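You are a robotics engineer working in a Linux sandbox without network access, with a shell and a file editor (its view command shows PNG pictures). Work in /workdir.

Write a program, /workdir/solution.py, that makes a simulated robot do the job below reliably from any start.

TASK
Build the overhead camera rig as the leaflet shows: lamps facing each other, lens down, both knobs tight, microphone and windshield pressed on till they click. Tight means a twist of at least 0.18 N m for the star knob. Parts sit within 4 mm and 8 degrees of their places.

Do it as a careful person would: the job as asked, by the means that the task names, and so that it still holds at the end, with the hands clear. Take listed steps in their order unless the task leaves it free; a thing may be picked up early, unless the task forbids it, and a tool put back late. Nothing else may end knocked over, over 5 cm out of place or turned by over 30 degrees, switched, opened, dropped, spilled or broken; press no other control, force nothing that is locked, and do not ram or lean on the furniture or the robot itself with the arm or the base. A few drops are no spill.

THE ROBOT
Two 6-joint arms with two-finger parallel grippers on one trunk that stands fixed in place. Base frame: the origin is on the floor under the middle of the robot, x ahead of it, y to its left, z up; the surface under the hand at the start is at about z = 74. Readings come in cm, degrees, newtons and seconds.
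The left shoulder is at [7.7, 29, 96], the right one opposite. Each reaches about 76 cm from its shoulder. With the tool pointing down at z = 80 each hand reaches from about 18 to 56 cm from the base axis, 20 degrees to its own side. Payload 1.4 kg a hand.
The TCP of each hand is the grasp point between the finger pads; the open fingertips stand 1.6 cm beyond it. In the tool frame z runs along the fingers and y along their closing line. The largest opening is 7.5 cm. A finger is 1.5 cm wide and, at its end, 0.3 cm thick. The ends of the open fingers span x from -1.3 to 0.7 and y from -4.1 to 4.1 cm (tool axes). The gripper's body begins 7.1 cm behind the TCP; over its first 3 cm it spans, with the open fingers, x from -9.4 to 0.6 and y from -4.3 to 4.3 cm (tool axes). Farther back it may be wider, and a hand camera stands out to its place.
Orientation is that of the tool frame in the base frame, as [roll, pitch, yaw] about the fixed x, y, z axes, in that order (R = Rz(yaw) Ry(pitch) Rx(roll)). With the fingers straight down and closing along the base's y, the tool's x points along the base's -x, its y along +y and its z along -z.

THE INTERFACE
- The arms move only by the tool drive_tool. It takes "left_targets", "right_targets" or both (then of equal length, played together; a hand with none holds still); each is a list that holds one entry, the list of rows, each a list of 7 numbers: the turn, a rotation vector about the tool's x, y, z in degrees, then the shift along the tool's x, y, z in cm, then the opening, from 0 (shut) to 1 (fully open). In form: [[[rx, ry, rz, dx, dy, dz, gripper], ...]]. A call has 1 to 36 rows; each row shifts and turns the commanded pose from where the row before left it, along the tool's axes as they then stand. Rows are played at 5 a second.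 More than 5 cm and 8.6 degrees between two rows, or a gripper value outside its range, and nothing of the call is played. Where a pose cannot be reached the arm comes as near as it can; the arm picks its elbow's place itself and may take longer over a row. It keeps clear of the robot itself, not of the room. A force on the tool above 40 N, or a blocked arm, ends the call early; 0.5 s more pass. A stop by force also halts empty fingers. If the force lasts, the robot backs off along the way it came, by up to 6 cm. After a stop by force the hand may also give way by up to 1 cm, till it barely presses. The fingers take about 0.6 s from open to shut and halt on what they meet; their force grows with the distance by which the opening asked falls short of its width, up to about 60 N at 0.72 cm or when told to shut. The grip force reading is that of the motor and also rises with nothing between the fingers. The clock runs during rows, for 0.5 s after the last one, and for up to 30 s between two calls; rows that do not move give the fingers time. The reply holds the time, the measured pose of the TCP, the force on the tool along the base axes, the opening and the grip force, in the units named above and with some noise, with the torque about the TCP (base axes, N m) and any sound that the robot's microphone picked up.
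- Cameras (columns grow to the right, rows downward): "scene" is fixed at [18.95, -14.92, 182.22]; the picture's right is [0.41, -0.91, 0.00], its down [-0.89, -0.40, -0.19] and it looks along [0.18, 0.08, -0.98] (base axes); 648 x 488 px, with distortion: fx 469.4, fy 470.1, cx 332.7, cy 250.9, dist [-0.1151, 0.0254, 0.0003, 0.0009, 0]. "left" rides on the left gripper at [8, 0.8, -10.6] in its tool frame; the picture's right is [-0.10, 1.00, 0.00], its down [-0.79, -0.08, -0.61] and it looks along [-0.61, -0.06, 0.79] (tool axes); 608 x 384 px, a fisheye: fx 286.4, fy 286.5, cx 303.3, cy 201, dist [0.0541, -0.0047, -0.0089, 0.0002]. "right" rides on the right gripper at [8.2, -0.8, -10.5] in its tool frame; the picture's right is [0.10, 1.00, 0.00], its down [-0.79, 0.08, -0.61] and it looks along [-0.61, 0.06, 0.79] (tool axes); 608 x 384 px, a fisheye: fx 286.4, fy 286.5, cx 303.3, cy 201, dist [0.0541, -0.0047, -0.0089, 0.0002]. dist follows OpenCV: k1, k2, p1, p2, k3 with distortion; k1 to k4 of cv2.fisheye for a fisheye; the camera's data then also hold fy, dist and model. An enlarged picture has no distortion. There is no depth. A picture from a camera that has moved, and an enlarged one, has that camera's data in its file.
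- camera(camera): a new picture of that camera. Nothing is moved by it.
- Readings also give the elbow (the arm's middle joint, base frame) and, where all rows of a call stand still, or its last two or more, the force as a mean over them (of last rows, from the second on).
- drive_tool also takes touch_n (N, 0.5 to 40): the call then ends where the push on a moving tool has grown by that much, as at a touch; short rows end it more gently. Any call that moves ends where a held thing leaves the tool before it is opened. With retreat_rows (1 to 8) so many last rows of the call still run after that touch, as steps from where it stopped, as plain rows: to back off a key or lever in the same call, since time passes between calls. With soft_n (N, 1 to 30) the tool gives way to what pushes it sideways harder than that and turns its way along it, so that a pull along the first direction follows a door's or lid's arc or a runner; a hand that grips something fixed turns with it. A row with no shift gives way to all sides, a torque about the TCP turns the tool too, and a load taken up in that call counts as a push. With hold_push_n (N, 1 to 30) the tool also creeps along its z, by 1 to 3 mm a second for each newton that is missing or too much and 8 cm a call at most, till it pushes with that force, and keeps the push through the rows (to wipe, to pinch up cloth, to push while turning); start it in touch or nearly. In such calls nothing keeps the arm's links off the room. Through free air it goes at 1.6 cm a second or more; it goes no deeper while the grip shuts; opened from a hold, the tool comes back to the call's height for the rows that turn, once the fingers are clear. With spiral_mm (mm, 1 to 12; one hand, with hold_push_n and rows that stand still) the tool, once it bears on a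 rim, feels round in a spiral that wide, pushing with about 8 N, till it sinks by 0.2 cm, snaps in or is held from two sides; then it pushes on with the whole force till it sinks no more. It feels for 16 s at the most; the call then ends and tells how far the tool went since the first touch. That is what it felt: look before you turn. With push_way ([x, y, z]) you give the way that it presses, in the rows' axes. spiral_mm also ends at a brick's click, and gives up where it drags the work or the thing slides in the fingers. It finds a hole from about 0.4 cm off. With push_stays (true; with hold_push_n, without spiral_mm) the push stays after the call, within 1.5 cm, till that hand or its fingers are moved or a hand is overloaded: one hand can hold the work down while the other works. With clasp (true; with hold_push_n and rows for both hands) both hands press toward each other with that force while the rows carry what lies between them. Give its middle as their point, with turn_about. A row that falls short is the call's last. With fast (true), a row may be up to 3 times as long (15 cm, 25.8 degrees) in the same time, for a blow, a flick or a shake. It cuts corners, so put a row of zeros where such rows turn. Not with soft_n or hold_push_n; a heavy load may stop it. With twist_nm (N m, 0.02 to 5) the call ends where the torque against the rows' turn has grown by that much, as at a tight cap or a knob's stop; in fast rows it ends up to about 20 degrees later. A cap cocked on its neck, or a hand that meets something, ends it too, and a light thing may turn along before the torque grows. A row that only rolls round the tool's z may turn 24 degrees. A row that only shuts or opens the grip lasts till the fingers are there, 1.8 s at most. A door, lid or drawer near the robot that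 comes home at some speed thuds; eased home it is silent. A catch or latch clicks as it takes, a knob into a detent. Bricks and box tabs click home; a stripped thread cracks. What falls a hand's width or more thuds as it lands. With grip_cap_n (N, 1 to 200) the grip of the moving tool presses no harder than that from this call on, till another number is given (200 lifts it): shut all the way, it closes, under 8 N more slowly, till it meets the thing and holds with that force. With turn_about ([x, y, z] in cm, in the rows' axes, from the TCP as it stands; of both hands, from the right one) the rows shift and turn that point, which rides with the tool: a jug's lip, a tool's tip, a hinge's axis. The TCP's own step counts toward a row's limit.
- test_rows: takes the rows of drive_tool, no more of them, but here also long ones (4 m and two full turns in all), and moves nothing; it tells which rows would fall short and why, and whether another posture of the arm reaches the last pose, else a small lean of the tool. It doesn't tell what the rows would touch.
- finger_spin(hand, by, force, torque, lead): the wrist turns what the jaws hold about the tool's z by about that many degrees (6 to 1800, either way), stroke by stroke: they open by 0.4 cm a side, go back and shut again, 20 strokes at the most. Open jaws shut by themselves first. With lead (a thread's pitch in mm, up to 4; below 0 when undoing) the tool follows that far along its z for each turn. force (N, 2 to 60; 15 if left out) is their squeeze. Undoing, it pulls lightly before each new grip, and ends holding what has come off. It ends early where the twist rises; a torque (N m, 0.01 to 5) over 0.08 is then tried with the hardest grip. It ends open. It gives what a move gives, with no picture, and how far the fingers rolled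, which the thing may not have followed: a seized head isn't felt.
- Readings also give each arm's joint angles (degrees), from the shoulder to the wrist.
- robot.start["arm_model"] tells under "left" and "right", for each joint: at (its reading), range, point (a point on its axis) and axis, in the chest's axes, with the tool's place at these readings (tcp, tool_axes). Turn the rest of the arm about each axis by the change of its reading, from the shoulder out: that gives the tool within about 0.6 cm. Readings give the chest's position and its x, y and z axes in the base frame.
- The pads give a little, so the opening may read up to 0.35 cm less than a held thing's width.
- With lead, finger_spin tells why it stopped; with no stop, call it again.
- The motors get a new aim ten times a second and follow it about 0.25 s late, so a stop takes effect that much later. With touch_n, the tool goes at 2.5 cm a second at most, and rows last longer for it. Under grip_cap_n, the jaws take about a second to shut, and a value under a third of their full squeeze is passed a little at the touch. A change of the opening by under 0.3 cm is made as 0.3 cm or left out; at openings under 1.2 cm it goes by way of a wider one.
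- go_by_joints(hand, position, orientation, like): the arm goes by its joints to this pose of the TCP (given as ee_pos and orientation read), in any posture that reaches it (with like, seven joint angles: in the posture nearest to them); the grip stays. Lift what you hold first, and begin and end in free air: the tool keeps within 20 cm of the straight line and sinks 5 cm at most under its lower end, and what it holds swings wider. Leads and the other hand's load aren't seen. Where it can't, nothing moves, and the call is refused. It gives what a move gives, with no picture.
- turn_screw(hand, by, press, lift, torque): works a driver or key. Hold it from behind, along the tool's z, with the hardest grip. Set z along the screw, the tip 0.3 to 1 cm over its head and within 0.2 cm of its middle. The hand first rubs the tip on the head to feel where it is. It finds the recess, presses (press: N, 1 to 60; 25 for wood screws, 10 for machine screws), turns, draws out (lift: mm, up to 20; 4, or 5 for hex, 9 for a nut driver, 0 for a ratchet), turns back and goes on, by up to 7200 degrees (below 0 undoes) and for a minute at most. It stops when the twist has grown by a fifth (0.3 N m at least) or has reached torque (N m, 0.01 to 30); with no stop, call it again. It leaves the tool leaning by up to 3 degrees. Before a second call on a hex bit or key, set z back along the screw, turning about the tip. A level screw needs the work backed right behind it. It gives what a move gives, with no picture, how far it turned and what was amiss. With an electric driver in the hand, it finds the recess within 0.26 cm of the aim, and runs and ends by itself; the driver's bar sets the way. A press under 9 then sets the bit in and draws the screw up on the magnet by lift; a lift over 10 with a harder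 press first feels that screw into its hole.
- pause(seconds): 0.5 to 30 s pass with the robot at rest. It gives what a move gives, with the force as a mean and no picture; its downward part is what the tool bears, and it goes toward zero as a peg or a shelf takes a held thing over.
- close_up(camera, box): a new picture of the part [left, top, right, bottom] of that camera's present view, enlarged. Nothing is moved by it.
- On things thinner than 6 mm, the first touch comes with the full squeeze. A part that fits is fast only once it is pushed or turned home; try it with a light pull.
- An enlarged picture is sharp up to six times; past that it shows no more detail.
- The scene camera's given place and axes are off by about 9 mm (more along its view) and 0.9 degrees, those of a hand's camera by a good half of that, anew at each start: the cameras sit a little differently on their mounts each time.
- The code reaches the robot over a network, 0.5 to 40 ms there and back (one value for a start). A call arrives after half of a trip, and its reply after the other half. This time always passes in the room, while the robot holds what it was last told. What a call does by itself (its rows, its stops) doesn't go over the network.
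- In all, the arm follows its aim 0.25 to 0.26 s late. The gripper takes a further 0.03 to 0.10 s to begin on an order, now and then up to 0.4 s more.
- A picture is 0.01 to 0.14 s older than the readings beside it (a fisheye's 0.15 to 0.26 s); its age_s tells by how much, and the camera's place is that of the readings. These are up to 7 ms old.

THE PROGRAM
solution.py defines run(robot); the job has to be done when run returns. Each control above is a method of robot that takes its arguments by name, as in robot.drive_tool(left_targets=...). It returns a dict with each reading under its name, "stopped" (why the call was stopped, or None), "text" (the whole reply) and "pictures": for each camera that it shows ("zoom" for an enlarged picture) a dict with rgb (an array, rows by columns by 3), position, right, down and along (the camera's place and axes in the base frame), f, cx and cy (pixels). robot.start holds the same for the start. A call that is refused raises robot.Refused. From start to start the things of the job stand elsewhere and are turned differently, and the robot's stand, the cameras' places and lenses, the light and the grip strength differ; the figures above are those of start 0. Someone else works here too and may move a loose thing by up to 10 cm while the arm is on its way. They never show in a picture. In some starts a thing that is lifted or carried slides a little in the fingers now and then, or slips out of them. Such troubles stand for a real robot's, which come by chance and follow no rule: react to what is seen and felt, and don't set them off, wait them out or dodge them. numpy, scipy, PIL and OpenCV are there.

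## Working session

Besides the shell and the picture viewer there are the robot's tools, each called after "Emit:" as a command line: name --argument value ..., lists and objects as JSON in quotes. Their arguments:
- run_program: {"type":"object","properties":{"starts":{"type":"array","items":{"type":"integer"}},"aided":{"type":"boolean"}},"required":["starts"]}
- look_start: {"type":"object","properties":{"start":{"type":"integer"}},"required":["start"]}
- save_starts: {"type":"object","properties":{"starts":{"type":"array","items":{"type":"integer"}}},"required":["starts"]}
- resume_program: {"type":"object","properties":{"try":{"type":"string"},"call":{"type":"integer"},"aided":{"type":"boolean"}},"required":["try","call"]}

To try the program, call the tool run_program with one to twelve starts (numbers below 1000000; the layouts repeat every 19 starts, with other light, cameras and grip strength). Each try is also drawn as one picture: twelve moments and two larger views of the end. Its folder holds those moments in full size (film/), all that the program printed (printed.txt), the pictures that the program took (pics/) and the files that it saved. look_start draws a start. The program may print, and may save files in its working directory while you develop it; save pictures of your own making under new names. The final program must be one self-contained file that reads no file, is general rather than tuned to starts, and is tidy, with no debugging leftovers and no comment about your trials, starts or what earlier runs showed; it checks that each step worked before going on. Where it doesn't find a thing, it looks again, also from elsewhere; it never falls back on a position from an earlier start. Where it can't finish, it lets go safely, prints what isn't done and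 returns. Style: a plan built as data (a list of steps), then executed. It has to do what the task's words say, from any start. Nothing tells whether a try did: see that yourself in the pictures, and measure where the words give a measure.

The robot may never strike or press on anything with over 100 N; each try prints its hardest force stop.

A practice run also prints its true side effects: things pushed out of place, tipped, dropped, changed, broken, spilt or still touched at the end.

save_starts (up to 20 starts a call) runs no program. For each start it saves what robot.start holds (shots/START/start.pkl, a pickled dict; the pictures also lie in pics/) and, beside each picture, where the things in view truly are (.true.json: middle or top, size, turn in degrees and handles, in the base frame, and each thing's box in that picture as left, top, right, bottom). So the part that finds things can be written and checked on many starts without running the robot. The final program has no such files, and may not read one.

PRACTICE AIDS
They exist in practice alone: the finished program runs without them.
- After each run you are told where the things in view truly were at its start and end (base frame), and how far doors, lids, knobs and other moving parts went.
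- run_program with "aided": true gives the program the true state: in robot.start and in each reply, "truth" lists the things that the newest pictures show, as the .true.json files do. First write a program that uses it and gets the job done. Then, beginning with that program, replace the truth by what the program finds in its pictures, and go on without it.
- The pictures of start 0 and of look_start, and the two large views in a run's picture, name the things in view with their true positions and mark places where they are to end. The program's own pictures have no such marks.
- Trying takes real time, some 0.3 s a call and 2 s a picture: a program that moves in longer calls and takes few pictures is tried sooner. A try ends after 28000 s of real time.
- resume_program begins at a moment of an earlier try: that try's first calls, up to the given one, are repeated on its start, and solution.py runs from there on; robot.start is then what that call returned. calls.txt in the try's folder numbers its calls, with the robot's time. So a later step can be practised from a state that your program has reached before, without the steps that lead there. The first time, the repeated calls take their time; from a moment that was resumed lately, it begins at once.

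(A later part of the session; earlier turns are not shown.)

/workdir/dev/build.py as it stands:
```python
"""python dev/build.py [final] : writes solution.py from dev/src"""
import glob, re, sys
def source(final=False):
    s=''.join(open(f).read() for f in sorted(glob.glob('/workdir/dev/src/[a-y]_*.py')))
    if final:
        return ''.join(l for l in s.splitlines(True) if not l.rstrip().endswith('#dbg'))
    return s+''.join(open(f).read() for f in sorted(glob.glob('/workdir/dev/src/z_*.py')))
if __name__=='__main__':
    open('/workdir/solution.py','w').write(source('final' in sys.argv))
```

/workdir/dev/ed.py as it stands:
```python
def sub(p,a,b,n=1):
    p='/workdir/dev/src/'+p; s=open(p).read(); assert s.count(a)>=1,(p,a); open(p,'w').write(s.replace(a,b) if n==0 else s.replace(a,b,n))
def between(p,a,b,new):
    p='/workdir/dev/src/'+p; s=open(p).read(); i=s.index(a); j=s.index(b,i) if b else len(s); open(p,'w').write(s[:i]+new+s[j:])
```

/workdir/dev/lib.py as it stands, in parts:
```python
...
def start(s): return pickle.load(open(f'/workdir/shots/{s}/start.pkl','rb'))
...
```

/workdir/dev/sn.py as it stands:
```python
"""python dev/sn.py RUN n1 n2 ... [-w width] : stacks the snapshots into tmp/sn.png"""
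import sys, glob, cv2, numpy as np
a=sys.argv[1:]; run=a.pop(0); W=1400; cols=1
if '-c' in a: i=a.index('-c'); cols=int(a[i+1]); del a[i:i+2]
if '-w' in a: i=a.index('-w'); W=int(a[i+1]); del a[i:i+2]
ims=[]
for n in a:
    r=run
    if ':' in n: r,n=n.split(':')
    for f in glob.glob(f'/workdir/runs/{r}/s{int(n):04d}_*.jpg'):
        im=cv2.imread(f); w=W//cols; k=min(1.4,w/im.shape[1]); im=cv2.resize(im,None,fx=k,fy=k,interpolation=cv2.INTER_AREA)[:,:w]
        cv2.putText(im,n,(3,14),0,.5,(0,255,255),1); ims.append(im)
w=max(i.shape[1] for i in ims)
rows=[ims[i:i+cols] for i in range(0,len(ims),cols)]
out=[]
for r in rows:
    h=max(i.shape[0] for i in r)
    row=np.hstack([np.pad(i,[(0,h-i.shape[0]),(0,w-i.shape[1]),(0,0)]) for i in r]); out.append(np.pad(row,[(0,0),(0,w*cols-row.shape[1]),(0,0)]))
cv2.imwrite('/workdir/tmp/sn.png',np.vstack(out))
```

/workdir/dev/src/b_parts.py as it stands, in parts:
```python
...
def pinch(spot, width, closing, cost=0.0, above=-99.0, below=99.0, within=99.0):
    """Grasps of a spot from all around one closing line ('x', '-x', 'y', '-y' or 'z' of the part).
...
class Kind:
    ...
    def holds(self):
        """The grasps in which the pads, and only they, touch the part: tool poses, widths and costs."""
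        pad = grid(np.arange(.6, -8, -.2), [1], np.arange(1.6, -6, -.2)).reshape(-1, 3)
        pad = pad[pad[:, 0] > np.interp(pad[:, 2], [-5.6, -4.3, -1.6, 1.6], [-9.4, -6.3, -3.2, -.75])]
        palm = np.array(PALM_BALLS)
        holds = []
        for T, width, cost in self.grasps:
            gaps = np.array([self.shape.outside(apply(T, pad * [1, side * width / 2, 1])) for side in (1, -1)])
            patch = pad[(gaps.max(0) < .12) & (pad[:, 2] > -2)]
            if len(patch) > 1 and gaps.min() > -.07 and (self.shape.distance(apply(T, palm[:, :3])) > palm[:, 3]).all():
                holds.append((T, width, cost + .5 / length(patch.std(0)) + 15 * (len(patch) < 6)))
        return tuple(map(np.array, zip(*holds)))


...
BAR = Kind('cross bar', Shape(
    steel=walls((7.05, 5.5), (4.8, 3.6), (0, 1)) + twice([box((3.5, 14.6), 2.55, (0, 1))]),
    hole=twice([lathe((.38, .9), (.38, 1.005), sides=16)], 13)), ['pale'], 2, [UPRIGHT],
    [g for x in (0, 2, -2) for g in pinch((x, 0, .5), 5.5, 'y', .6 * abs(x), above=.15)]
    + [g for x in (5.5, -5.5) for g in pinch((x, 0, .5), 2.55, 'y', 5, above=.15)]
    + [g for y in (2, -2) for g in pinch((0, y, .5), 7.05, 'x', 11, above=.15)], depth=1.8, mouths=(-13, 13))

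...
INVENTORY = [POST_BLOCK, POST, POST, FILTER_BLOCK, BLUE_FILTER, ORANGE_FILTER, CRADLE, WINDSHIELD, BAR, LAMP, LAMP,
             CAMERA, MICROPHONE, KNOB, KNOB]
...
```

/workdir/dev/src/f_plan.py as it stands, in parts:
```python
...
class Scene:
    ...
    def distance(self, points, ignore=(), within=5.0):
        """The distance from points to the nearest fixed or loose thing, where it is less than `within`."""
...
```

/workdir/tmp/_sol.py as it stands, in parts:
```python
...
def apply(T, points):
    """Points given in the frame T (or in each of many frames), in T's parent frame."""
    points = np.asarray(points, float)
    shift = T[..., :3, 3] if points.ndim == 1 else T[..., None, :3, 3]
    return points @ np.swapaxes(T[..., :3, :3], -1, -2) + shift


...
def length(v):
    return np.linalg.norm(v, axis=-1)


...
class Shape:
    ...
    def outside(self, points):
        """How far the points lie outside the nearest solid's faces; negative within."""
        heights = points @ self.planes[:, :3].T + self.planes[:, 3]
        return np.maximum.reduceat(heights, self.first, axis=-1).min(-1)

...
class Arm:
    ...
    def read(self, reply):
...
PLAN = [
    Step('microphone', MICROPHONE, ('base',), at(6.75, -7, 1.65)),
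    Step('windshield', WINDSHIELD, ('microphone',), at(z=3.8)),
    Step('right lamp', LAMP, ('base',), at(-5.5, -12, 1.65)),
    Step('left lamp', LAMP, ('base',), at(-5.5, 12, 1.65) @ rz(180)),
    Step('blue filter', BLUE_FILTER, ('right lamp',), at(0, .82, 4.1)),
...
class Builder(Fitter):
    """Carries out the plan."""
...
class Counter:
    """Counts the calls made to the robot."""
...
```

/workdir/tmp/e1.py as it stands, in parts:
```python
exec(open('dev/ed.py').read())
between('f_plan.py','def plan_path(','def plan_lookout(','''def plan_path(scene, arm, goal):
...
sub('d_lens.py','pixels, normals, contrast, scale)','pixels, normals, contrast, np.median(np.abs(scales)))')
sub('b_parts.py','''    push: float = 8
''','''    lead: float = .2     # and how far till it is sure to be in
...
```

Emit:
resume_program --try "031_start151" --call 530

```text
start 151: the program crashed; ended at 570 s after 0 calls; force stops 0; side effects: none; picture: runs/032_start151/film.png
truly, at the start (base frame, cm): square post middle [54.6, 17.7, 83.0], turned -70.0 degrees; video lamp middle [36.3, 17.4, 78.0], turned -2.0 degrees; orange filter middle [54.4, -38.8, 77.5], turned -101.0 degrees; square post middle [56.8, 11.5, 83.0], turned -70.0 degrees; video lamp middle [71.3, -18.3, 78.0], turned -33.0 degrees; blue filter middle [55.7, -32.3, 77.5], turned -101.0 degrees; cross bar middle [42.3, -4.6, 74.5], turned -93.0 degrees; camera cradle middle [51.8, -47.7, 75.2], turned -84.0 degrees; little camera middle [53.0, 34.3, 75.9], turned -77.0 degrees; star knob middle [47.7, 24.9, 75.0], turned 85.0 degrees; star knob middle [47.3, 19.4, 75.0], turned -96.0 degrees; microphone middle [43.2, -34.6, 75.1], turned -78.0 degrees; windshield middle [70.5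, -28.8, 75.5], turned -34.0 degrees; cork candle holder middle [45.0, 61.5, 75.4], turned -90.0 degrees; filter block middle [55.2, -35.6, 75.1], turned -101.0 degrees; cork candle holder middle [53.0, 61.5, 75.4], turned -90.0 degrees
truly, at the end (base frame, cm): square post middle [58.3, 2.0, 84.0], turned -90.0 degrees; video lamp middle [50.9, 1.1, 79.6], turned 0.0 degrees; orange filter middle [50.9, 0.2, 82.8], turned -179.0 degrees; square post middle [58.3, -24.0, 84.0], turned -90.0 degrees; video lamp middle [50.9, -23.0, 79.6], turned -180.0 degrees; blue filter middle [50.9, -22.2, 82.7], turned -179.0 degrees; cross bar middle [42.3, -4.6, 74.5], turned -93.0 degrees; camera cradle middle [51.8, -47.7, 75.2], turned -84.0 degrees; little camera middle [53.0, 34.3, 75.9], turned -77.0 degrees; star knob middle [47.7, 24.9, 75.0], turned 85.0 degrees; star knob middle [47.3, 19.4, 75.0], turned -96.0 degrees; microphone middle [63.1, -18.0, 78.6], turned -71.0 degrees; windshield middle [63.1, -18.0, 81.3], turned -155.0 degrees; rig base middle [56.5, -11.0, 76.7], turned -90.0 degrees; post block middle [55.1, 14.4, 75.4], turned -72.0 degrees; filter block middle [54.6, -35.4, 75.1], turned -100.0 degrees
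Traceback (most recent call last):
  File "solution.py", line 2442, in run
    builder = Builder(robot)
  File "solution.py", line 2245, in __init__
    super().__init__(robot)
    ~~~~~~~~~~~~~~~~^^^^^^^
  File "solution.py", line 1610, in __init__
    super().__init__(robot)
    ~~~~~~~~~~~~~~~~^^^^^^^
  File "solution.py", line 1456, in __init__
    self.arms = [Arm(name, robot.start) for name in ('left', 'right')]
                 ~~~^^^^^^^^^^^^^^^^^^^
  File "solution.py", line 543, in __init__
    self.lens = Lens(start['pictures'][name])
                     ~~~~~~~~~~~~~~~~~^^^^^^
KeyError: 'left'
```

```bash
cd /workdir && cat >> dev/src/z_debug.py <<'E'


_init = Builder.__init__
Builder.__init__ = lambda self, robot: None if robot.start.get('time_s', 9) > 1 else _init(self, robot)
E
python dev/build.py
```

```text
(no output)
```

Emit:
resume_program --try "031_start151" --call 530

```text
start 151: the program ran to its end; ended at 629 s after 69 calls; force stops 0; side effects: none; picture: runs/033_start151/film.png
truly, at the start (base frame, cm): square post middle [54.6, 17.7, 83.0], turned -70.0 degrees; video lamp middle [36.3, 17.4, 78.0], turned -2.0 degrees; orange filter middle [54.4, -38.8, 77.5], turned -101.0 degrees; square post middle [56.8, 11.5, 83.0], turned -70.0 degrees; video lamp middle [71.3, -18.3, 78.0], turned -33.0 degrees; blue filter middle [55.7, -32.3, 77.5], turned -101.0 degrees; cross bar middle [42.3, -4.6, 74.5], turned -93.0 degrees; camera cradle middle [51.8, -47.7, 75.2], turned -84.0 degrees; little camera middle [53.0, 34.3, 75.9], turned -77.0 degrees; star knob middle [47.7, 24.9, 75.0], turned 85.0 degrees; star knob middle [47.3, 19.4, 75.0], turned -96.0 degrees; microphone middle [43.2, -34.6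, 75.1], turned -78.0 degrees; windshield middle [70.5, -28.8, 75.5], turned -34.0 degrees; cork candle holder middle [45.0, 61.5, 75.4], turned -90.0 degrees; filter block middle [55.2, -35.6, 75.1], turned -101.0 degrees; cork candle holder middle [53.0, 61.5, 75.4], turned -90.0 degrees
truly, at the end (base frame, cm): square post middle [58.3, 2.0, 84.0], turned -90.0 degrees; video lamp middle [50.9, 1.1, 79.6], turned 0.0 degrees; orange filter middle [50.9, 0.2, 82.8], turned -179.0 degrees; square post middle [58.3, -24.0, 84.0], turned -90.0 degrees; video lamp middle [50.9, -23.0, 79.6], turned -180.0 degrees; blue filter middle [50.9, -22.2, 82.7], turned -179.0 degrees; cross bar middle [58.3, -11.0, 91.1], turned -90.0 degrees; camera cradle middle [51.8, -47.7, 75.2], turned -84.0 degrees; little camera middle [53.0, 34.3, 75.9], turned -77.0 degrees; star knob middle [47.7, 24.9, 75.0], turned 85.0 degrees; star knob middle [47.3, 19.4, 75.0], turned -96.0 degrees; microphone middle [63.1, -18.0, 78.6], turned -71.0 degrees; windshield middle [63.1, -18.0, 81.3], turned -155.0 degrees; filter block middle [54.6, -35.4, 75.1], turned -100.0 degrees; post block middle [55.1, 14.4, 75.4], turned -72.0 degrees; white candle middle [63.0, 45.8, 78.7], turned -90.0 degrees
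The rig is built.
```

```bash
cd /workdir && cut -c1-220 runs/033_start151/log.txt | grep -v "lash\|relax\|lookout\|locate" | head -50
```

```text
[530 0s] == cross bar
[530 0s]    checkpoint
[534 576s]    measure cross bar [0.82 0.92] 0.82 moved [ 0.04 -0.04  0.01 -0.03 -0.01  0.1 ] right [-0.06  0.    0.07 -0.    0.01  0.19]
[534 576s]    leg right 15.1 width 7.05 lean 30.03 30.0 hold [-0.   -2.2   1.84] via None
[538 579s]    measure cross bar [0.9 0.9] 0.82 moved [ 0.04  0.02  0.01 -0.08  0.1  -0.24] right [-0.04  0.    0.15 -0.02 -0.12  0.06]
[539 581s]       settle [-2.34 -2.09 -4.97] 1.05 [-0.2  0.2  1.9]
[540 582s]       settle [-2.31 -1.9  -4.82] 0.75 [-2.8 -1.   5.2]
[541 584s]       blocked [ -4.95  -4.48 -10.3 ] [-2.2 -2.2  0. ]
[542 586s]       straddle [-0.49 -0.21 -0.33  0.51 -0.75 -0.19] [np.float64(0.7417047894592429), np.float64(0.7712168200949577)]
[543 588s]       straddle [-0.73  0.21 -0.14 -0.11 -1.16  0.77] [np.float64(0.7417047894592429), np.float64(0.7712168200949577)]
[544 589s]    shut 7.11 for 7.05
[545 591s]    best pose 0.87
[553 597s]    measure cross bar [0.89 0.92 0.87 0.86] 0.68 moved [-0.03  0.08 -0.52 -0.96 -0.55  0.81] left [ 0.02  0.05  0.08  0.14 -0.04  0.11] right [-0.02 -0.01 -0.01 -0.02  0.13 -0.06]
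[553 597s]    checkpoint
[554 600s]       settle [1.66 1.45 4.87] 1.12 [ 3.1  0.6 -0.7]
[555 601s]       settle [-0.32  0.33 -1.08] 0.31 [ 0.1  0.1 -3. ]
[561 601s]    measure cross bar [0.92 0.92 0.89 0.86] 0.69 moved [-0.   -0.01 -0.01  0.    0.01 -0.04] left [ 0.    0.    0.01  0.02 -0.01 -0.  ] right [-0.05 -0.17  0.03  0.04  0.02  0.16]
[561 601s]    line up 0.9 [ 0.03  0.04  2.82  0.21 -0.04  0.22] [ 0.17  0.04 -0.01 -0.02  0.06 -0.2 ]
[562 603s]       settle [-0.59 -1.25  1.21] 0.42 [8.  3.6 0.3]
[568 603s]    measure cross bar [0.88 0.91 0.87 0.85] 0.78 moved [-0.02  0.01  0.    0.23 -0.05 -0.1 ] left [-0.02  0.06  0.13  0.12 -0.   -0.08] right [-0.07 -0.03  0.02 -0.14  0.24 -0.06]
[568 603s]    line up 0.6 [-0.12  0.08  2.3   0.39  0.07 -0.13] [-0.02  0.02  0.04 -0.01  0.05 -0.03]
[569 605s]       settle [ 0.81 -0.41 -0.33] 0.56 [-0.5 -0.2 -2.1]
[570 606s]      at [-0.32  0.03  1.62  0.07  0.88  0.16] [3.1 0.5 2.3]
[573 610s]       settle [-0.96  0.54 -2.94] 0.2 [ 0.8 -0.4 -1.2]
[574 611s]       settle [ 0.68 -2.32 -1.4 ] 0.49 [ 2.7 -0.3 -1. ]
[575 612s]       settle [ 0.09  0.45 -0.79] 0.22 [ 1.6  1.1 -2.5]
[576 614s]      at [ 0.24 -0.29  0.93 -0.82 -0.4  -0.14] [ 1.1  0.3 -2.1]
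[582 614s]    measure cross bar [0.89 0.9  0.84 0.88] 0.81 moved [ 0.02 -0.02  0.01 -0.3   0.09  0.11] left [-0.08  0.02 -0.    0.02  0.2  -0.03] right [ 0.05  0.16  0.03  0.03 -0.21 -0.04]
[583 616s]      sink 1.0 [-0.07  0.3   0.02  0.36  0.03 -0.14] [4.6 1.1 1.4]
[584 617s]      sink 3.4 [-0.03  0.13 -0.03  0.46  0.12  0.19] [0.  1.  2.7]
[591 618s]    measure cross bar [0.88 0.9  0.8  0.89] 0.79 moved [0.01 0.01 0.   0.24 0.05 0.03] left [ 0.02 -0.09 -0.05 -0.14 -0.05  0.11] right [ 0.03 -0.03 -0.06 -0.02 -0.08 -0.03]
[591 618s]    sunk [ 0.04  0.02  0.05  1.21  0.11 -0.  ] 0
[597 622s]       trials [0.94 0.31 0.92]
[597 622s]    measure cross bar [0.95 0.84 0.89 0.9 ] 0.77 moved [ 0.02 -0.08 -0.05 -1.31 -0.02 -0.26] left [ 0.02  0.01  0.02  0.04  0.05 -0.14] right [-0.05 -0.13  0.01  0.09 -0.08  0.12]
[597 622s]    seated [ 0.04  0.   -0.   -0.1   0.1   0.  ]
```

```bash
cd /workdir && cat > /tmp/f.py <<'E'
exec(open('/workdir/dev/lib.py').read())
import collections
for k in dict.fromkeys(INVENTORY):
    if k.grasps: G,w,c=k.holds; print(k.name,dict(collections.Counter(w.tolist())))
G,w,c=BAR.holds
for g,cc in zip(G[w>7],c[w>7]):
    if g[1,0]<0 and g[2,2]<0: print(g[:3,3],round(np.degrees(np.arctan2(-g[1,2],-g[2,2]))),cc.round(1),end=' | ')
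E
python /tmp/f.py | head -11; cat > /tmp/e.py <<'E'
exec(open('dev/ed.py').read())
between('b_parts.py',"            gaps = np.array([self.shape.outside","        return tuple(map(np.array",'''            gaps, backs = [np.array([self.shape.outside(apply(T, pad * [1, side * y, 1])) for side in (1, -1)])
                           for y in (width / 2, width / 2 + .3)]
            patch = pad[(gaps.max(0) < .12) & (pad[:, 2] > -2)]
            room = (self.shape.distance(apply(T, palm[:, :3])) - palm[:, 3]).min()
            if len(patch) > 1 and gaps.min() > -.07 and backs.min() > .15 and room > 0:
                holds.append((T, width, cost + .5 / length(patch.std(0)) + 15 * (len(patch) < 6)))
''')
sub('b_parts.py',"for y in (2, -2) for g in pinch((0, y, .5), 7.05","for y in (2.7, -2.7, 2.9, -2.9) for g in pinch((0, y, .5), 7.05")
E
python /tmp/e.py; python /tmp/f.py
```

```text
post {2: 221}
blue filter {0.3: 72, 4.2: 144}
orange filter {0.3: 72, 4.2: 144}
cradle {4.9: 72, 6.7: 72}
windshield {3.0: 72, 3.7: 1}
cross bar {5.5: 115, 2.55: 84, 7.05: 144}
lamp {5.0: 288, 1.9: 106, 3.4: 229}
camera {4.0: 72, 5.8: 72}
microphone {1.4: 48, 2.8: 72, 2.06: 54}
star knob {3.3: 72, 3.0: 72}
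[-0.    1.6   0.89] -85 11.5 | [-0.    1.61  1.02] -80 11.5 | [-0.    1.61  1.14] -75 11.5 | [-0.    1.62  1.26] -70 11.7 | [-0.    1.64  1.37] -65 11.8 | [-0.    1.65  1.47] -60 11.9 | [-0.    1.67  1.56] -55 12.0 | [-0.    1.69  1.64] -50 12.1 | [-0.    1.72  1.71] -45 12.2 | [-0.    1.74  1.76] -40 12.1 | [-0.    1.77  1.8 ] -35 12.2 | [-0.    1.8   1.84] -30 12.1 | [-0.    1.83  1.85] -25 12.1 | [-0.    1.86  1.86] -20 12.1 | [-0.    1.9   1.85] -15 12.0 | [-0.    1.93  1.83] -10 12.0 | [-0.    1.97  1.8 ] -5 12.0 | [-0.    2.    1.75] 0 11.9 | [0.   2.03 1.81] 5 11.9 | [0.   2.07 1.86] 10 11.9 | [0.   2.1  1.89] 15 11.9 | [0.   2.14 1.91] 20 11.9 | [0.   2.17 1.92] 25 11.9 | [0.   2.2  1.91] 30 11.8 | [0.   2.23 1.89] 35 11.8 | [0.   2.26 1.86] 40 11.8 | [0.   2.28 1.81] 45 11.8 | [0.   2.31 1.75] 50 11.8 | [0.   2.33 1.68] 55 11.8 | [0.   2.35 1.6 ] 60 11.8 | [0.   2.36 1.51] 65 11.7 | [0.   2.38 1.4 ] 70 11.7 | [0.   2.39 1.29] 75 11.7 | [0.   2.39 1.17] 80 11.7 | [0.   2.4  1.04] 85 11.7 | [0.  2.4 0.9] 90 11.7 | [-0.   -2.4   0.89] -85 11.7 | [-0.   -2.39  1.02] -80 11.7 | [-0.   -2.39  1.14] -75 11.8 | [-0.   -2.38  1.26] -70 11.8 | [-0.   -2.36  1.37] -65 11.8 | [-0.   -2.35  1.47] -60 11.9 | [-0.   -2.33  1.56] -55 11.9 | [-0.   -2.31  1.64] -50 11.9 | [-0.   -2.28  1.71] -45 12.0 | [-0.   -2.26  1.76] -40 12.0 | [-0.   -2.23  1.8 ] -35 12.0 | [-0.   -2.2   1.84] -30 12.0 | [-0.   -2.17  1.85] -25 12.0 | [-0.   -2.14  1.86] -20 11.9 | [-0.   -2.1   1.85] -15 11.9 | [-0.   -2.07  1.83] -10 11.9 | [-0.   -2.03  1.8 ] -5 11.8 | [-0.   -2.    1.75] 0 11.8 | [ 0.   -1.97  1.81] 5 11.8 | [ 0.   -1.93  1.86] 10 11.8 | [ 0.   -1.9   1.89] 15 11.8 | [ 0.   -1.86  1.91] 20 11.7 | [ 0.   -1.83  1.92] 25 11.7 | [ 0.   -1.8   1.91] 30 11.6 | [ 0.   -1.77  1.89] 35 11.6 |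 [ 0.   -1.74  1.86] 40 11.4 | [ 0.   -1.72  1.81] 45 11.3 | [ 0.   -1.69  1.75] 50 11.4 | [ 0.   -1.67  1.68] 55 11.4 | [ 0.   -1.65  1.6 ] 60 11.4 | [ 0.   -1.64  1.51] 65 11.4 | [ 0.   -1.62  1.4 ] 70 11.4 | [ 0.   -1.61  1.29] 75 11.5 | [ 0.   -1.61  1.17] 80 11.5 | [ 0.   -1.6   1.04] 85 11.5 | [ 0.  -1.6  0.9] 90 11.5 | post {2: 221}
blue filter {0.3: 72, 4.2: 144}
orange filter {0.3: 72, 4.2: 144}
cradle {4.9: 72, 6.7: 72}
windshield {3.0: 72, 3.7: 1}
cross bar {5.5: 115, 2.55: 80, 7.05: 161}
lamp {5.0: 288, 1.9: 34, 3.4: 224}
camera {4.0: 72, 5.8: 72}
microphone {1.4: 44, 2.8: 72, 2.06: 54}
star knob {3.3: 72, 3.0: 72}
[-0.    2.34  1.37] -65 12.2 | [-0.    2.35  1.47] -60 12.5 | [-0.    2.37  1.56] -55 12.6 | [-0.    2.39  1.64] -50 12.9 | [-0.    2.42  1.71] -45 12.9 | [-0.    2.44  1.76] -40 12.9 | [-0.    2.47  1.8 ] -35 12.7 | [-0.    2.5   1.84] -30 12.5 | [-0.    2.53  1.85] -25 12.5 | [-0.    2.56  1.86] -20 12.4 | [-0.    2.6   1.85] -15 12.4 | [-0.    2.63  1.83] -10 12.4 | [-0.    2.67  1.8 ] -5 12.4 | [-0.    2.7   1.75] 0 12.4 | [0.   2.73 1.81] 5 12.2 | [0.   2.77 1.86] 10 12.3 | [0.   2.8  1.89] 15 12.2 | [0.   2.84 1.91] 20 12.2 | [0.   2.87 1.92] 25 12.2 | [0.   2.9  1.91] 30 12.1 | [0.   2.93 1.89] 35 12.1 | [0.   2.96 1.86] 40 12.1 | [0.   2.98 1.81] 45 12.0 | [0.   3.01 1.75] 50 12.1 | [0.   3.03 1.68] 55 12.1 | [0.   3.05 1.6 ] 60 12.1 | [0.   3.06 1.51] 65 12.0 | [0.   3.08 1.4 ] 70 12.0 | [0.   3.09 1.29] 75 12.0 | [0.   3.09 1.17] 80 12.0 | [0.   3.1  1.04] 85 11.9 | [0.  3.1 0.9] 90 11.9 | [-0.   -3.1   0.89] -85 12.0 | [-0.   -3.09  1.02] -80 12.0 | [-0.   -3.09  1.14] -75 12.0 | [-0.   -3.08  1.26] -70 12.1 | [-0.   -3.06  1.37] -65 12.1 | [-0.   -3.05  1.47] -60 12.1 | [-0.   -2.98  1.71] -45 12.1 | [-0.   -2.96  1.76] -40 12.1 | [-0.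   -2.93  1.8 ] -35 12.1 | [-0.   -2.9   1.84] -30 12.1 | [-0.   -2.87  1.85] -25 12.1 | [-0.   -2.84  1.86] -20 12.1 | [-0.   -2.8   1.85] -15 12.1 | [-0.   -2.73  1.8 ] -5 12.0 | [-0.    2.54  1.37] -65 12.4 | [-0.    2.55  1.47] -60 12.8 | [-0.    2.57  1.56] -55 13.2 | [-0.    2.59  1.64] -50 13.3 | [-0.    2.62  1.71] -45 29.0 | [-0.    2.64  1.76] -40 13.3 | [-0.    2.67  1.8 ] -35 13.1 | [-0.    2.7   1.84] -30 13.2 | [-0.    2.73  1.85] -25 12.5 | [-0.    2.76  1.86] -20 12.5 | [-0.    2.8   1.85] -15 12.5 | [-0.    2.83  1.83] -10 12.6 | [-0.    2.87  1.8 ] -5 12.5 | [-0.    2.9   1.75] 0 12.5 | [0.   2.93 1.81] 5 12.4 | [0.   2.97 1.86] 10 12.5 | [0.   3.   1.89] 15 12.4 | [0.   3.04 1.91] 20 12.4 | [0.   3.07 1.92] 25 12.3 | [0.   3.1  1.91] 30 12.3 | [0.   3.13 1.89] 35 12.2 | [0.   3.16 1.86] 40 12.2 | [0.   3.18 1.81] 45 12.2 | [0.   3.21 1.75] 50 12.2 | [0.   3.23 1.68] 55 12.2 | [0.   3.25 1.6 ] 60 12.2 | [0.   3.26 1.51] 65 12.1 | [0.   3.28 1.4 ] 70 12.1 | [0.   3.29 1.29] 75 12.0 | [0.   3.29 1.17] 80 12.1 | [0.   3.3  1.04] 85 12.0 | [0.  3.3 0.9] 90 12.0 | [-0.   -3.3   0.89] -85 12.1 | [-0.   -3.29  1.02] -80 12.1 | [-0.   -3.29  1.14] -75 12.1 | [-0.   -3.28  1.26] -70 12.1 | [-0.   -3.26  1.37] -65 12.2 | [-0.   -3.25  1.47] -60 12.2 | [-0.   -3.23  1.56] -55 12.2 | [-0.   -3.21  1.64] -50 12.2 | [-0.   -3.18  1.71] -45 12.2 | [-0.   -3.16  1.76] -40 12.2 | [-0.   -3.13  1.8 ] -35 12.1 | [-0.   -3.1   1.84] -30 12.2 | [-0.   -3.07  1.85] -25 12.2 | [-0.   -3.04  1.86] -20 12.2 | [-0.   -3.    1.85] -15 12.2 | [-0.   -2.97  1.83] -10 12.2 | [-0.   -2.93  1.8 ] -5 12.1 | [-0.   -2.9   1.75] 0 12.2 | [ 0.   -2.87  1.81] 5 12.1 | [ 0.   -2.83  1.86] 10 12.1 | 
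```

```bash
cd /workdir && sed -i 's/(2.7, -2.7, 2.9, -2.9)/(2.7, -2.7)/' dev/src/b_parts.py && python dev/build.py; export OMP_NUM_THREADS=1; (python dev/dry.py "range(0,19,2)" > tmp/d0.txt 2>&1 &) ; python dev/dry.py "range(1,19,2)" > tmp/d1.txt 2>&1; sleep 25; cat tmp/d0.txt tmp/d1.txt | cut -d'(' -f1
```

```text
0 * 13r7r 9l4l 2r 1l 2r 2r 3r 2l 10r 4r 4l 3r 7l3r 
2 * 9r4r 4r 2r 2r 3r 3r 14l5r 3l 4r 4r 4l 4r 3r 
4 * 9r4r 4r 3r 2l 2r 3r 3r 2l 5r 9l4r 9l4l 3r 3l 
6 * 13r5r 4r 1r 1r 2r 2r 3r 2l 4r 4r 4r 3r 6l3r 
8 * 10r4r 4r 2r 1l 2r 3r 4r 2l 4r 4r 4l 4r 5l 
10 * 10r5r 12r4r 1r 3l 2r 3r 4r 2l 4r 4r 4r 3r 3r 
12 * 10r4r 7r 1r 2r 2r 3r 3r 2l 4r 4r 4r 3r 5l 
14 * 10r4r 8r4r 1r 2r 7r 7r 4l 2l 4r 4r 4l 3r 5l 
16 * 5r 9r4l 2r 3l 3r 3r 4l 2l 4r 7r 4l 4r
18 * 10r5r 16r4r 8r1r 2r 3r 3r 3r 3l 15r 5r 5l 5r 6l3r 
1 * 4r 8r4r 1r 1l 3r 3r 4r 2l 4r 4r 4l 4r 4l 
3 * 5r 8r4r 1r 2l 3r 3r 3l 2l 4l 5l 5r 5r 3l 
5 * 16r4r 8r4r 2r 2l 2r 4r 3l 2l 4l 4r 4l 7r3r 4l 
7 * 9r4r 4r 3r 4l1l 2r 3r 3r 2l 4r 5r 4l 3r 4r 
9 * 4r 4r 6r2r 2l 2r 3r 5l 2l 4r 10l4r 6l 7r3r 3l 
11 * 10r4r 8r4r 1r 3l 3r 3r 4l 2l 5r 10l4r 5r 3r 7l3r 
13 * 8r 4r 3r 2l 2r 3r 3r 2l 5r 5r 5l 4r 4r 
15 * 11r5r 4r 2r 2l 3r 3r 3r 2l 4l 5l 6l 5r 4r 
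17 * 10r4r 14r4r 7r1r 1l 3r 3r 4r 2l <right knob 12> 5r 4r 4l 4r 4l 
```

Emit:
resume_program --try "031_start151" --call 530

```text
start 151: the program ran to its end; ended at 631 s after 55 calls; force stops 0; side effects: none; picture: runs/034_start151/film.png
truly, at the start (base frame, cm): square post middle [54.6, 17.7, 83.0], turned -70.0 degrees; video lamp middle [36.3, 17.4, 78.0], turned -2.0 degrees; orange filter middle [54.4, -38.8, 77.5], turned -101.0 degrees; square post middle [56.8, 11.5, 83.0], turned -70.0 degrees; video lamp middle [71.3, -18.3, 78.0], turned -33.0 degrees; blue filter middle [55.7, -32.3, 77.5], turned -101.0 degrees; cross bar middle [42.3, -4.6, 74.5], turned -93.0 degrees; camera cradle middle [51.8, -47.7, 75.2], turned -84.0 degrees; little camera middle [53.0, 34.3, 75.9], turned -77.0 degrees; star knob middle [47.7, 24.9, 75.0], turned 85.0 degrees; star knob middle [47.3, 19.4, 75.0], turned -96.0 degrees; microphone middle [43.2, -34.6, 75.1], turned -78.0 degrees; windshield middle [70.5, -28.8, 75.5], turned -34.0 degrees; cork candle holder middle [45.0, 61.5, 75.4], turned -90.0 degrees; filter block middle [55.2, -35.6, 75.1], turned -101.0 degrees; cork candle holder middle [53.0, 61.5, 75.4], turned -90.0 degrees
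truly, at the end (base frame, cm): square post middle [58.3, 2.0, 84.0], turned -90.0 degrees; video lamp middle [50.9, 1.1, 79.6], turned 0.0 degrees; orange filter middle [50.9, 0.2, 82.8], turned -179.0 degrees; square post middle [58.3, -24.0, 84.0], turned -90.0 degrees; video lamp middle [50.9, -23.0, 79.6], turned -180.0 degrees; blue filter middle [50.9, -22.2, 82.7], turned -179.0 degrees; cross bar middle [58.3, -10.9, 91.1], turned -90.0 degrees; camera cradle middle [51.8, -47.7, 75.2], turned -84.0 degrees; little camera middle [53.0, 34.3, 75.9], turned -77.0 degrees; star knob middle [47.7, 24.9, 75.0], turned 85.0 degrees; star knob middle [47.3, 19.4, 75.0], turned -96.0 degrees; microphone middle [63.1, -18.0, 78.6], turned -71.0 degrees; windshield middle [63.1, -18.0, 81.3], turned -155.0 degrees; filter block middle [54.6, -35.4, 75.1], turned -100.0 degrees; post block middle [55.1, 14.4, 75.4], turned -72.0 degrees; white candle middle [63.0, 45.8, 78.7], turned -90.0 degrees
The rig is built.
```

```bash
cd /workdir && cut -c1-200 runs/034_start151/log.txt | grep -v "lash\|relax\|lookout\|locate" | head -15
```

```text
[530 0s] == cross bar
[530 0s]    checkpoint
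[534 576s]    measure cross bar [0.81 0.92] 0.81 moved [ 0.03 -0.03  0.01 -0.03 -0.02  0.12] right [-0.17 -0.    0.04 -0.11  0.19  0.34]
[534 576s]    leg right 15.19 width 7.05 lean 30.04 30.0 hold [-0.   -2.9   1.84] via None
[538 579s]    measure cross bar [0.89 0.89] 0.39 moved [-0.05  0.16  0.   -0.06  0.08 -0.07] right [ 0.1  -0.05  0.09 -0.01 -0.02  0.02]
[539 581s]       settle [ 0.25 -1.38 -0.98] 0.55 [-0.7  0.9  0.3]
[540 582s]       settle [ 0.05 -0.3  -0.78] 0.3 [ 0.2 -0.3  0.8]
[541 584s]       straddle [ 0.04 -0.56 -0.12  1.1   0.14 -0.15] [np.float64(0.6958887365899159), np.float64(0.7112166475125946)]
[542 586s]       straddle [-0.06 -0.25 -0.03  0.54 -0.1  -0.01] [np.float64(0.6958887365899159), np.float64(0.7112166475125946)]
[543 588s]    shut 7.13 for 7.05
[544 590s]    best pose 0.84
[552 596s]       trials [0.94 0.92 0.92 0.92 0.92 0.92 0.54 0.92 0.24 0.28 0.44 0.37 0.35 0.21]
[552 596s]    measure cross bar [0.91 0.92 0.88 0.86] 0.44 moved [-0.01 -0.08  0.02  0.02  0.54  0.03] left [ 0.02  0.08  0.11  0.2  -0.05  0.14] right [-0.01 -0.02 -0.02 -0.03  0.05  0.03]
[552 596s]    checkpoint
[553 612s]       settle [ 1.08 -0.94  5.01] 0.78 [ 2.   0.3 -1.6]
```

```bash
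cd /workdir && echo /workdir/runs/031_start163/cp_517.pkl > dev/resume.txt; cat > dev/trial.py <<'E'
def trial(b,*rest):
    del PLAN[6:]
E
python dev/sn.py 031_start163 507 517 -c 1 -w 1500
```

```text
(no output)
```

View /workdir/tmp/sn.png

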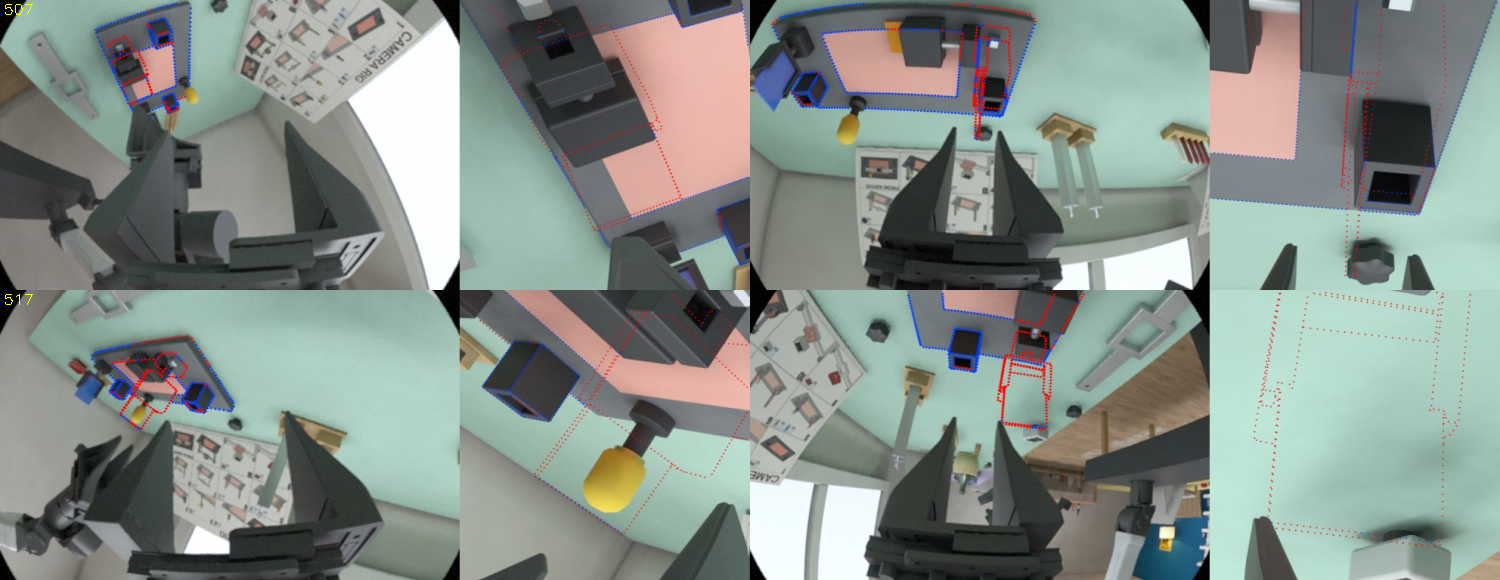

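Emit:
resume_program --try "031_start163" --call 517

```text
start 163: the program ran to its end; ended at 795 s after 181 calls; force stops 0; side effects: none; picture: runs/035_start163/film.png
truly, at the start (base frame, cm): square post middle [64.3, 27.3, 83.0], turned -106.0 degrees; video lamp middle [40.1, 20.2, 78.0], turned -154.0 degrees; orange filter middle [53.7, -41.0, 77.5], turned -102.0 degrees; square post middle [62.5, 21.0, 83.0], turned -106.0 degrees; video lamp middle [37.3, -20.6, 78.0], turned -36.0 degrees; blue filter middle [55.1, -34.5, 77.5], turned -102.0 degrees; cross bar middle [33.7, -0.2, 74.5], turned -92.0 degrees; camera cradle middle [45.8, -37.7, 75.2], turned -91.0 degrees; little camera middle [34.9, 36.9, 75.9], turned 61.0 degrees; star knob middle [31.5, 22.5, 75.0], turned 133.0 degrees; star knob middle [66.0, 8.0, 75.0], turned 143.0 degrees; microphone middle [63.5, -28.0, 75.1], turned -155.0 degrees; windshield middle [44.1, -28.5, 75.5], turned 125.0 degrees; rig base middle [51.5, -6.0, 76.7], turned -90.0 degrees; post block middle [63.4, 24.2, 75.4], turned -106.0 degrees; filter block middle [54.6, -37.8, 75.1], turned -102.0 degrees
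truly, at the end (base frame, cm): square post middle [64.3, 27.3, 83.0], turned -106.0 degrees; video lamp middle [45.9, 6.0, 79.6], turned 0.0 degrees; orange filter middle [45.9, 5.2, 82.6], turned 0.0 degrees; square post middle [62.5, 21.0, 83.0], turned -106.0 degrees; video lamp middle [45.9, -18.0, 79.6], turned -179.0 degrees; blue filter middle [45.9, -17.1, 82.7], turned -178.0 degrees; cross bar middle [33.7, -0.2, 74.5], turned -92.0 degrees; camera cradle middle [45.8, -37.7, 75.2], turned -91.0 degrees; little camera middle [34.9, 36.9, 75.9], turned 61.0 degrees; star knob middle [31.5, 22.5, 75.0], turned 133.0 degrees; star knob middle [66.0, 8.0, 75.0], turned 143.0 degrees; microphone middle [58.1, -13.0, 78.6], turned 122.0 degrees; windshield middle [58.1, -13.0, 81.3], turned 147.0 degrees; filter block middle [53.4, -37.5, 75.1], turned -99.0 degrees; white candle middle [58.0, 50.8, 78.7], turned -90.0 degrees; red candle middle [58.0, 54.4, 78.7], turned -90.0 degrees
The rig is built.
```

```bash
cd /workdir && cut -c1-170 runs/035_start163/log.txt | grep -v "lash\|relax\|lookout\|locate\|settle\|trials\|sink\|checkpoint" | head -90
```

```text
[517 0s] == orange filter
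[521 0s]    measure lamp [0.18 0.86] 0.08 moved [ 0.23  0.19 -0.13 -3.57 -3.77  3.27] left [-0.12 -0.07  0.2   0.12  0.31 -0.1 ] right [ 0.04 -0.03  0.13  0.09 -0.07 -0.0
[526 569s]    measure lamp [0.24 0.86] 0.05 moved [ 0.39 -0.13 -0.1   5.04  1.22 -2.96] left [ 0.03 -0.02  0.06  0.1   0.05  0.07] right [ 0.02 -0.04  0.13  0.07 -0.06 -0
[531 572s]    measure lamp [0.24 0.86] 0.08 moved [-0.08 -0.19 -0.42  2.85  1.65 -2.7 ] left [ 0.04 -0.01  0.06  0.11  0.03  0.08] right [-0.03 -0.02  0.04  0.08  0.18  0
[531 572s] == left lamp
[535 572s]    measure lamp [0.28 0.86] 0.08 moved [-0.14  0.27 -0.24  1.13  0.19 -0.5 ] left [ 0.04 -0.01  0.05  0.1   0.    0.08] right [-0.04 -0.05  0.01  0.02  0.23  0
[540 577s]    measure lamp [0.34 0.83] 0.1 moved [-0.15  0.4  -0.01 -1.44  0.97  1.45] left [-0.07 -0.05  0.15 -0.05  0.15  0.16] right [-0.02 -0.02  0.03  0.08  0.18  0.
[545 582s]    measure lamp [0.34 0.85] 0.21 moved [-0.11 -0.03  0.2  -0.36  0.85  1.35] left [-0.05 -0.05  0.18 -0.08  0.08  0.19] right [-0.07 -0.02 -0.    0.07  0.26  0
[585 628s]    rig 0.76 0.12 [ 0.12 -0.06  0.   -0.    0.   -0.12]
[585 628s]    orange filter [ 51.4 -41.4] score 1.00 support 0.07
[585 628s]    orange filter [ 52.6 -34.6] score 1.00 support 0.05
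[585 628s]    orange filter [57.3 54.2] score 0.45 support 0.57
[585 628s]    orange filter [56.9 63.6] score 0.38 support 0.21
[585 628s]    orange filter [62.9 54.7] score 0.37 support 0.22
[585 628s]    orange filter [56.4 58. ] score 0.36 support 0.23
[585 628s] orange filter [57.3  54.21] 0.26
[585 628s]    lamp [44.5 -3.5] score 0.68 support 0.37
[585 628s]    lamp [41.1 -0.5] score 0.65 support 0.24
[585 628s]    lamp [41.   1.6] score 0.58 support 0.28
[585 628s]    lamp [43.  1.] score 0.56 support 0.27
[585 628s]    lamp [41.1  1.5] score 0.55 support 0.28
[585 628s]    lamp [40.  -9.5] score 0.54 support 0.25
[585 628s]    lamp [ 41.6 -20. ] score 0.50 support 0.25
[585 628s]    lamp [ 47.7 -17.9] score 0.49 support 0.27
[585 628s] lamp [44.53 -3.48] 0.25
[588 660s]    measure lamp [0.55 0.88] 0.53 moved [   1.98    0.35    7.34    0.03 -168.79    8.64] left [-0.05 -0.03  0.13  0.08  0.04  0.14]
[590 660s]    measure lamp [0.58 0.86] 0.58 moved [ 0.2  -0.01 -0.05  0.07 -1.88  0.08] left [-0.    0.03  0.02  0.08 -0.    0.03]
[590 660s]    leg right 8.01 width 5.0 lean 31.93 55.0 hold [-0.   -0.84  5.43] via [44. 24. 74.]
[595 686s]    measure lamp [0.73 0.8 ] 0.57 moved [-0.17  0.02  0.3  -0.14  0.45 -0.04] right [ 0.1  -0.02 -0.07  0.14 -0.12  0.13]
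[600 693s]    shut 4.94 for 5.0
[601 695s]    best pose 1.24
[606 700s]    measure lamp [0.86 0.45] 0.57 moved [ 0.03 -0.27 -0.05 -6.25 -0.47 -0.56] left [ 0.05 -0.02 -0.09 -0.02  0.09  0.07] right [ 0.08 -0.07  0.03  0.04  0.24 -0
[617 722s]    measure lamp [0.78 0.88] 0.7 moved [-0.27  0.17  0.01 -0.1   0.02  0.08] left [ 0.02 -0.01  0.2   0.25 -0.11 -0.02]
[617 722s]    leg left 1.45 width 5.0 lean 4.9 5.0 hold [-0.   -0.13  5.6 ] via None
[621 726s]    measure lamp [0.74 0.76] 0.64 moved [ 0.08 -0.09  0.   -0.04  0.09 -0.18] left [ 0.01 -0.02  0.05  0.1  -0.04 -0.02]
[626 733s]    shut 4.96 for 5.0
[627 735s]    best pose 0.61
[633 743s]    measure lamp [0.8  0.92] 0.72 moved [-0.01  0.01  0.03  0.59  0.17  0.49] left [-0.   -0.01  0.13 -0.28 -0.06  0.03] right [-0.14  0.02  0.07  0.15  0.13  0
[638 745s]    measure lamp [0.8  0.87] 0.69 moved [-0.    0.    0.    0.09  0.04  0.05] left [-0.12 -0.04  0.04 -0.07  0.14  0.1 ] right [-0.04  0.02  0.03  0.03  0.01 -0
[638 745s]    line up 0.9 [ 0.04  0.06  2.14  0.33 -0.28 -0.45] [ 0.03  0.11 -0.03 -0.05  0.11 -0.04]
[643 752s]      at [ 0.07 -0.01  0.84 -0.02 -0.16  0.  ] [ 0.1 -0.8  0.3]
[647 752s]    measure lamp [0.75 0.84] 0.7 moved [ 0.01  0.02 -0.09 -0.69 -0.02 -0.16] left [ 0.03  0.01 -0.13  0.32  0.23 -0.28] right [ 0.06  0.01 -0.   -0.   -0.13  0.
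[654 755s]    measure lamp [0.75 0.84] 0.6 moved [-0.   -0.01  0.   -0.01 -0.04  0.13] left [-0.11 -0.07  0.03  0.1   0.06  0.12] right [ 0.03  0.01  0.02  0.01 -0.09  0.
[654 755s]    sunk [ 0.1  -0.06  0.08 -0.43 -0.05  0.14] 0
[660 759s]    measure lamp [0.74 0.83] 0.62 moved [-0.01  0.01 -0.05 -0.11  0.06  0.22] left [ 0.01 -0.07 -0.   -0.11 -0.1   0.04] right [ 0.   -0.01 -0.   -0.01 -0.01 -0
[660 759s]    seated [ 0.08 -0.05  0.03 -0.54  0.01  0.37]
[660 759s] == orange filter
[664 759s]    measure orange filter [0.84 0.84 0.89] 0.63 moved [ 0.1   0.04  0.35  0.74 -1.72  0.53] left [ 0.    0.03  0.08 -0.1  -0.22  0.08] right [-0.03 -0.   -0.01 
[664 759s]    seated [ 0.1   0.04  0.35  0.74 -1.72  0.53]
[669 766s]    measure orange filter [0.8  0.86 0.84] 0.68 moved [-0.06  0.03 -0.02  0.12  1.09 -0.39] left [ 0.03  0.02  0.01  0.13  0.13 -0.04] right [-0.11 -0.01 -0.03 
[669 766s]    seated [ 0.04  0.06  0.32  0.86 -0.63  0.15]
[672 770s]    measure orange filter [0.83 0.8  0.88] 0.69 moved [ 0.21  0.05 -0.13 -0.55 -0.39 -0.57] left [-0.02 -0.03  0.03 -0.05  0.03  0.01]
[672 770s]    leg left 2.74 width 0.3 lean 15.49 15.0 hold [-0.1  0.   6.2] via None
[676 774s]    measure orange filter [0.78 0.69 0.93] 0.78 moved [-0.08 -0.13  0.04 -0.19 -0.46 -0.48] left [-0.   -0.03  0.1   0.07  0.08  0.02]
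[678 778s]    shut 0.22 for 0.3
[683 781s]    measure orange filter [0.81 0.82 0.92] 0.81 moved [-0.23  0.03  0.36  0.41  0.06  0.02] left [-0.01 -0.01 -0.02 -0.06 -0.   -0.03] right [ 0.11 -0.09  0.33 
[690 785s]    measure orange filter [0.64 0.84 0.92] 0.64 moved [ 0.02  0.03 -0.03  0.12  0.07  0.55] left [ 0.    0.02  0.   -0.01  0.02 -0.06] right [ 0.02  0.02  0.11 
[690 785s]    sunk [ 0.02  0.07 -0.04  0.39 -0.04  0.13] 0
[696 788s]    measure orange filter [0.81 0.89 0.93] 0.81 moved [-0.01 -0.06  0.   -0.58 -0.03 -0.5 ] left [-0.08  0.18  0.05 -0.03  0.04 -0.15] right [ 0.03  0.02  0.07 
[696 788s]    seated [ 0.02  0.01 -0.04 -0.18 -0.07 -0.37]
```

```bash
cd /workdir && rm dev/trial.py && python dev/build.py && python dev/lint.py | grep -v "unused local"; rm -rf runs/02[0-8]* ; df -h /workdir | tail -1
```

```text
UNDEFINED trial in resumed 2534
unused persistent_id
unused persistent_load
unused io
attrs never read {'__getstate__', '__setstate__'}
attrs never set {'__dict__', 'STRAY', 'USUAL', 'PRIOR'}
lines 2551 >120: 31 >130: 13
/dev/vda        252G  9.4G   72G  12% /
```

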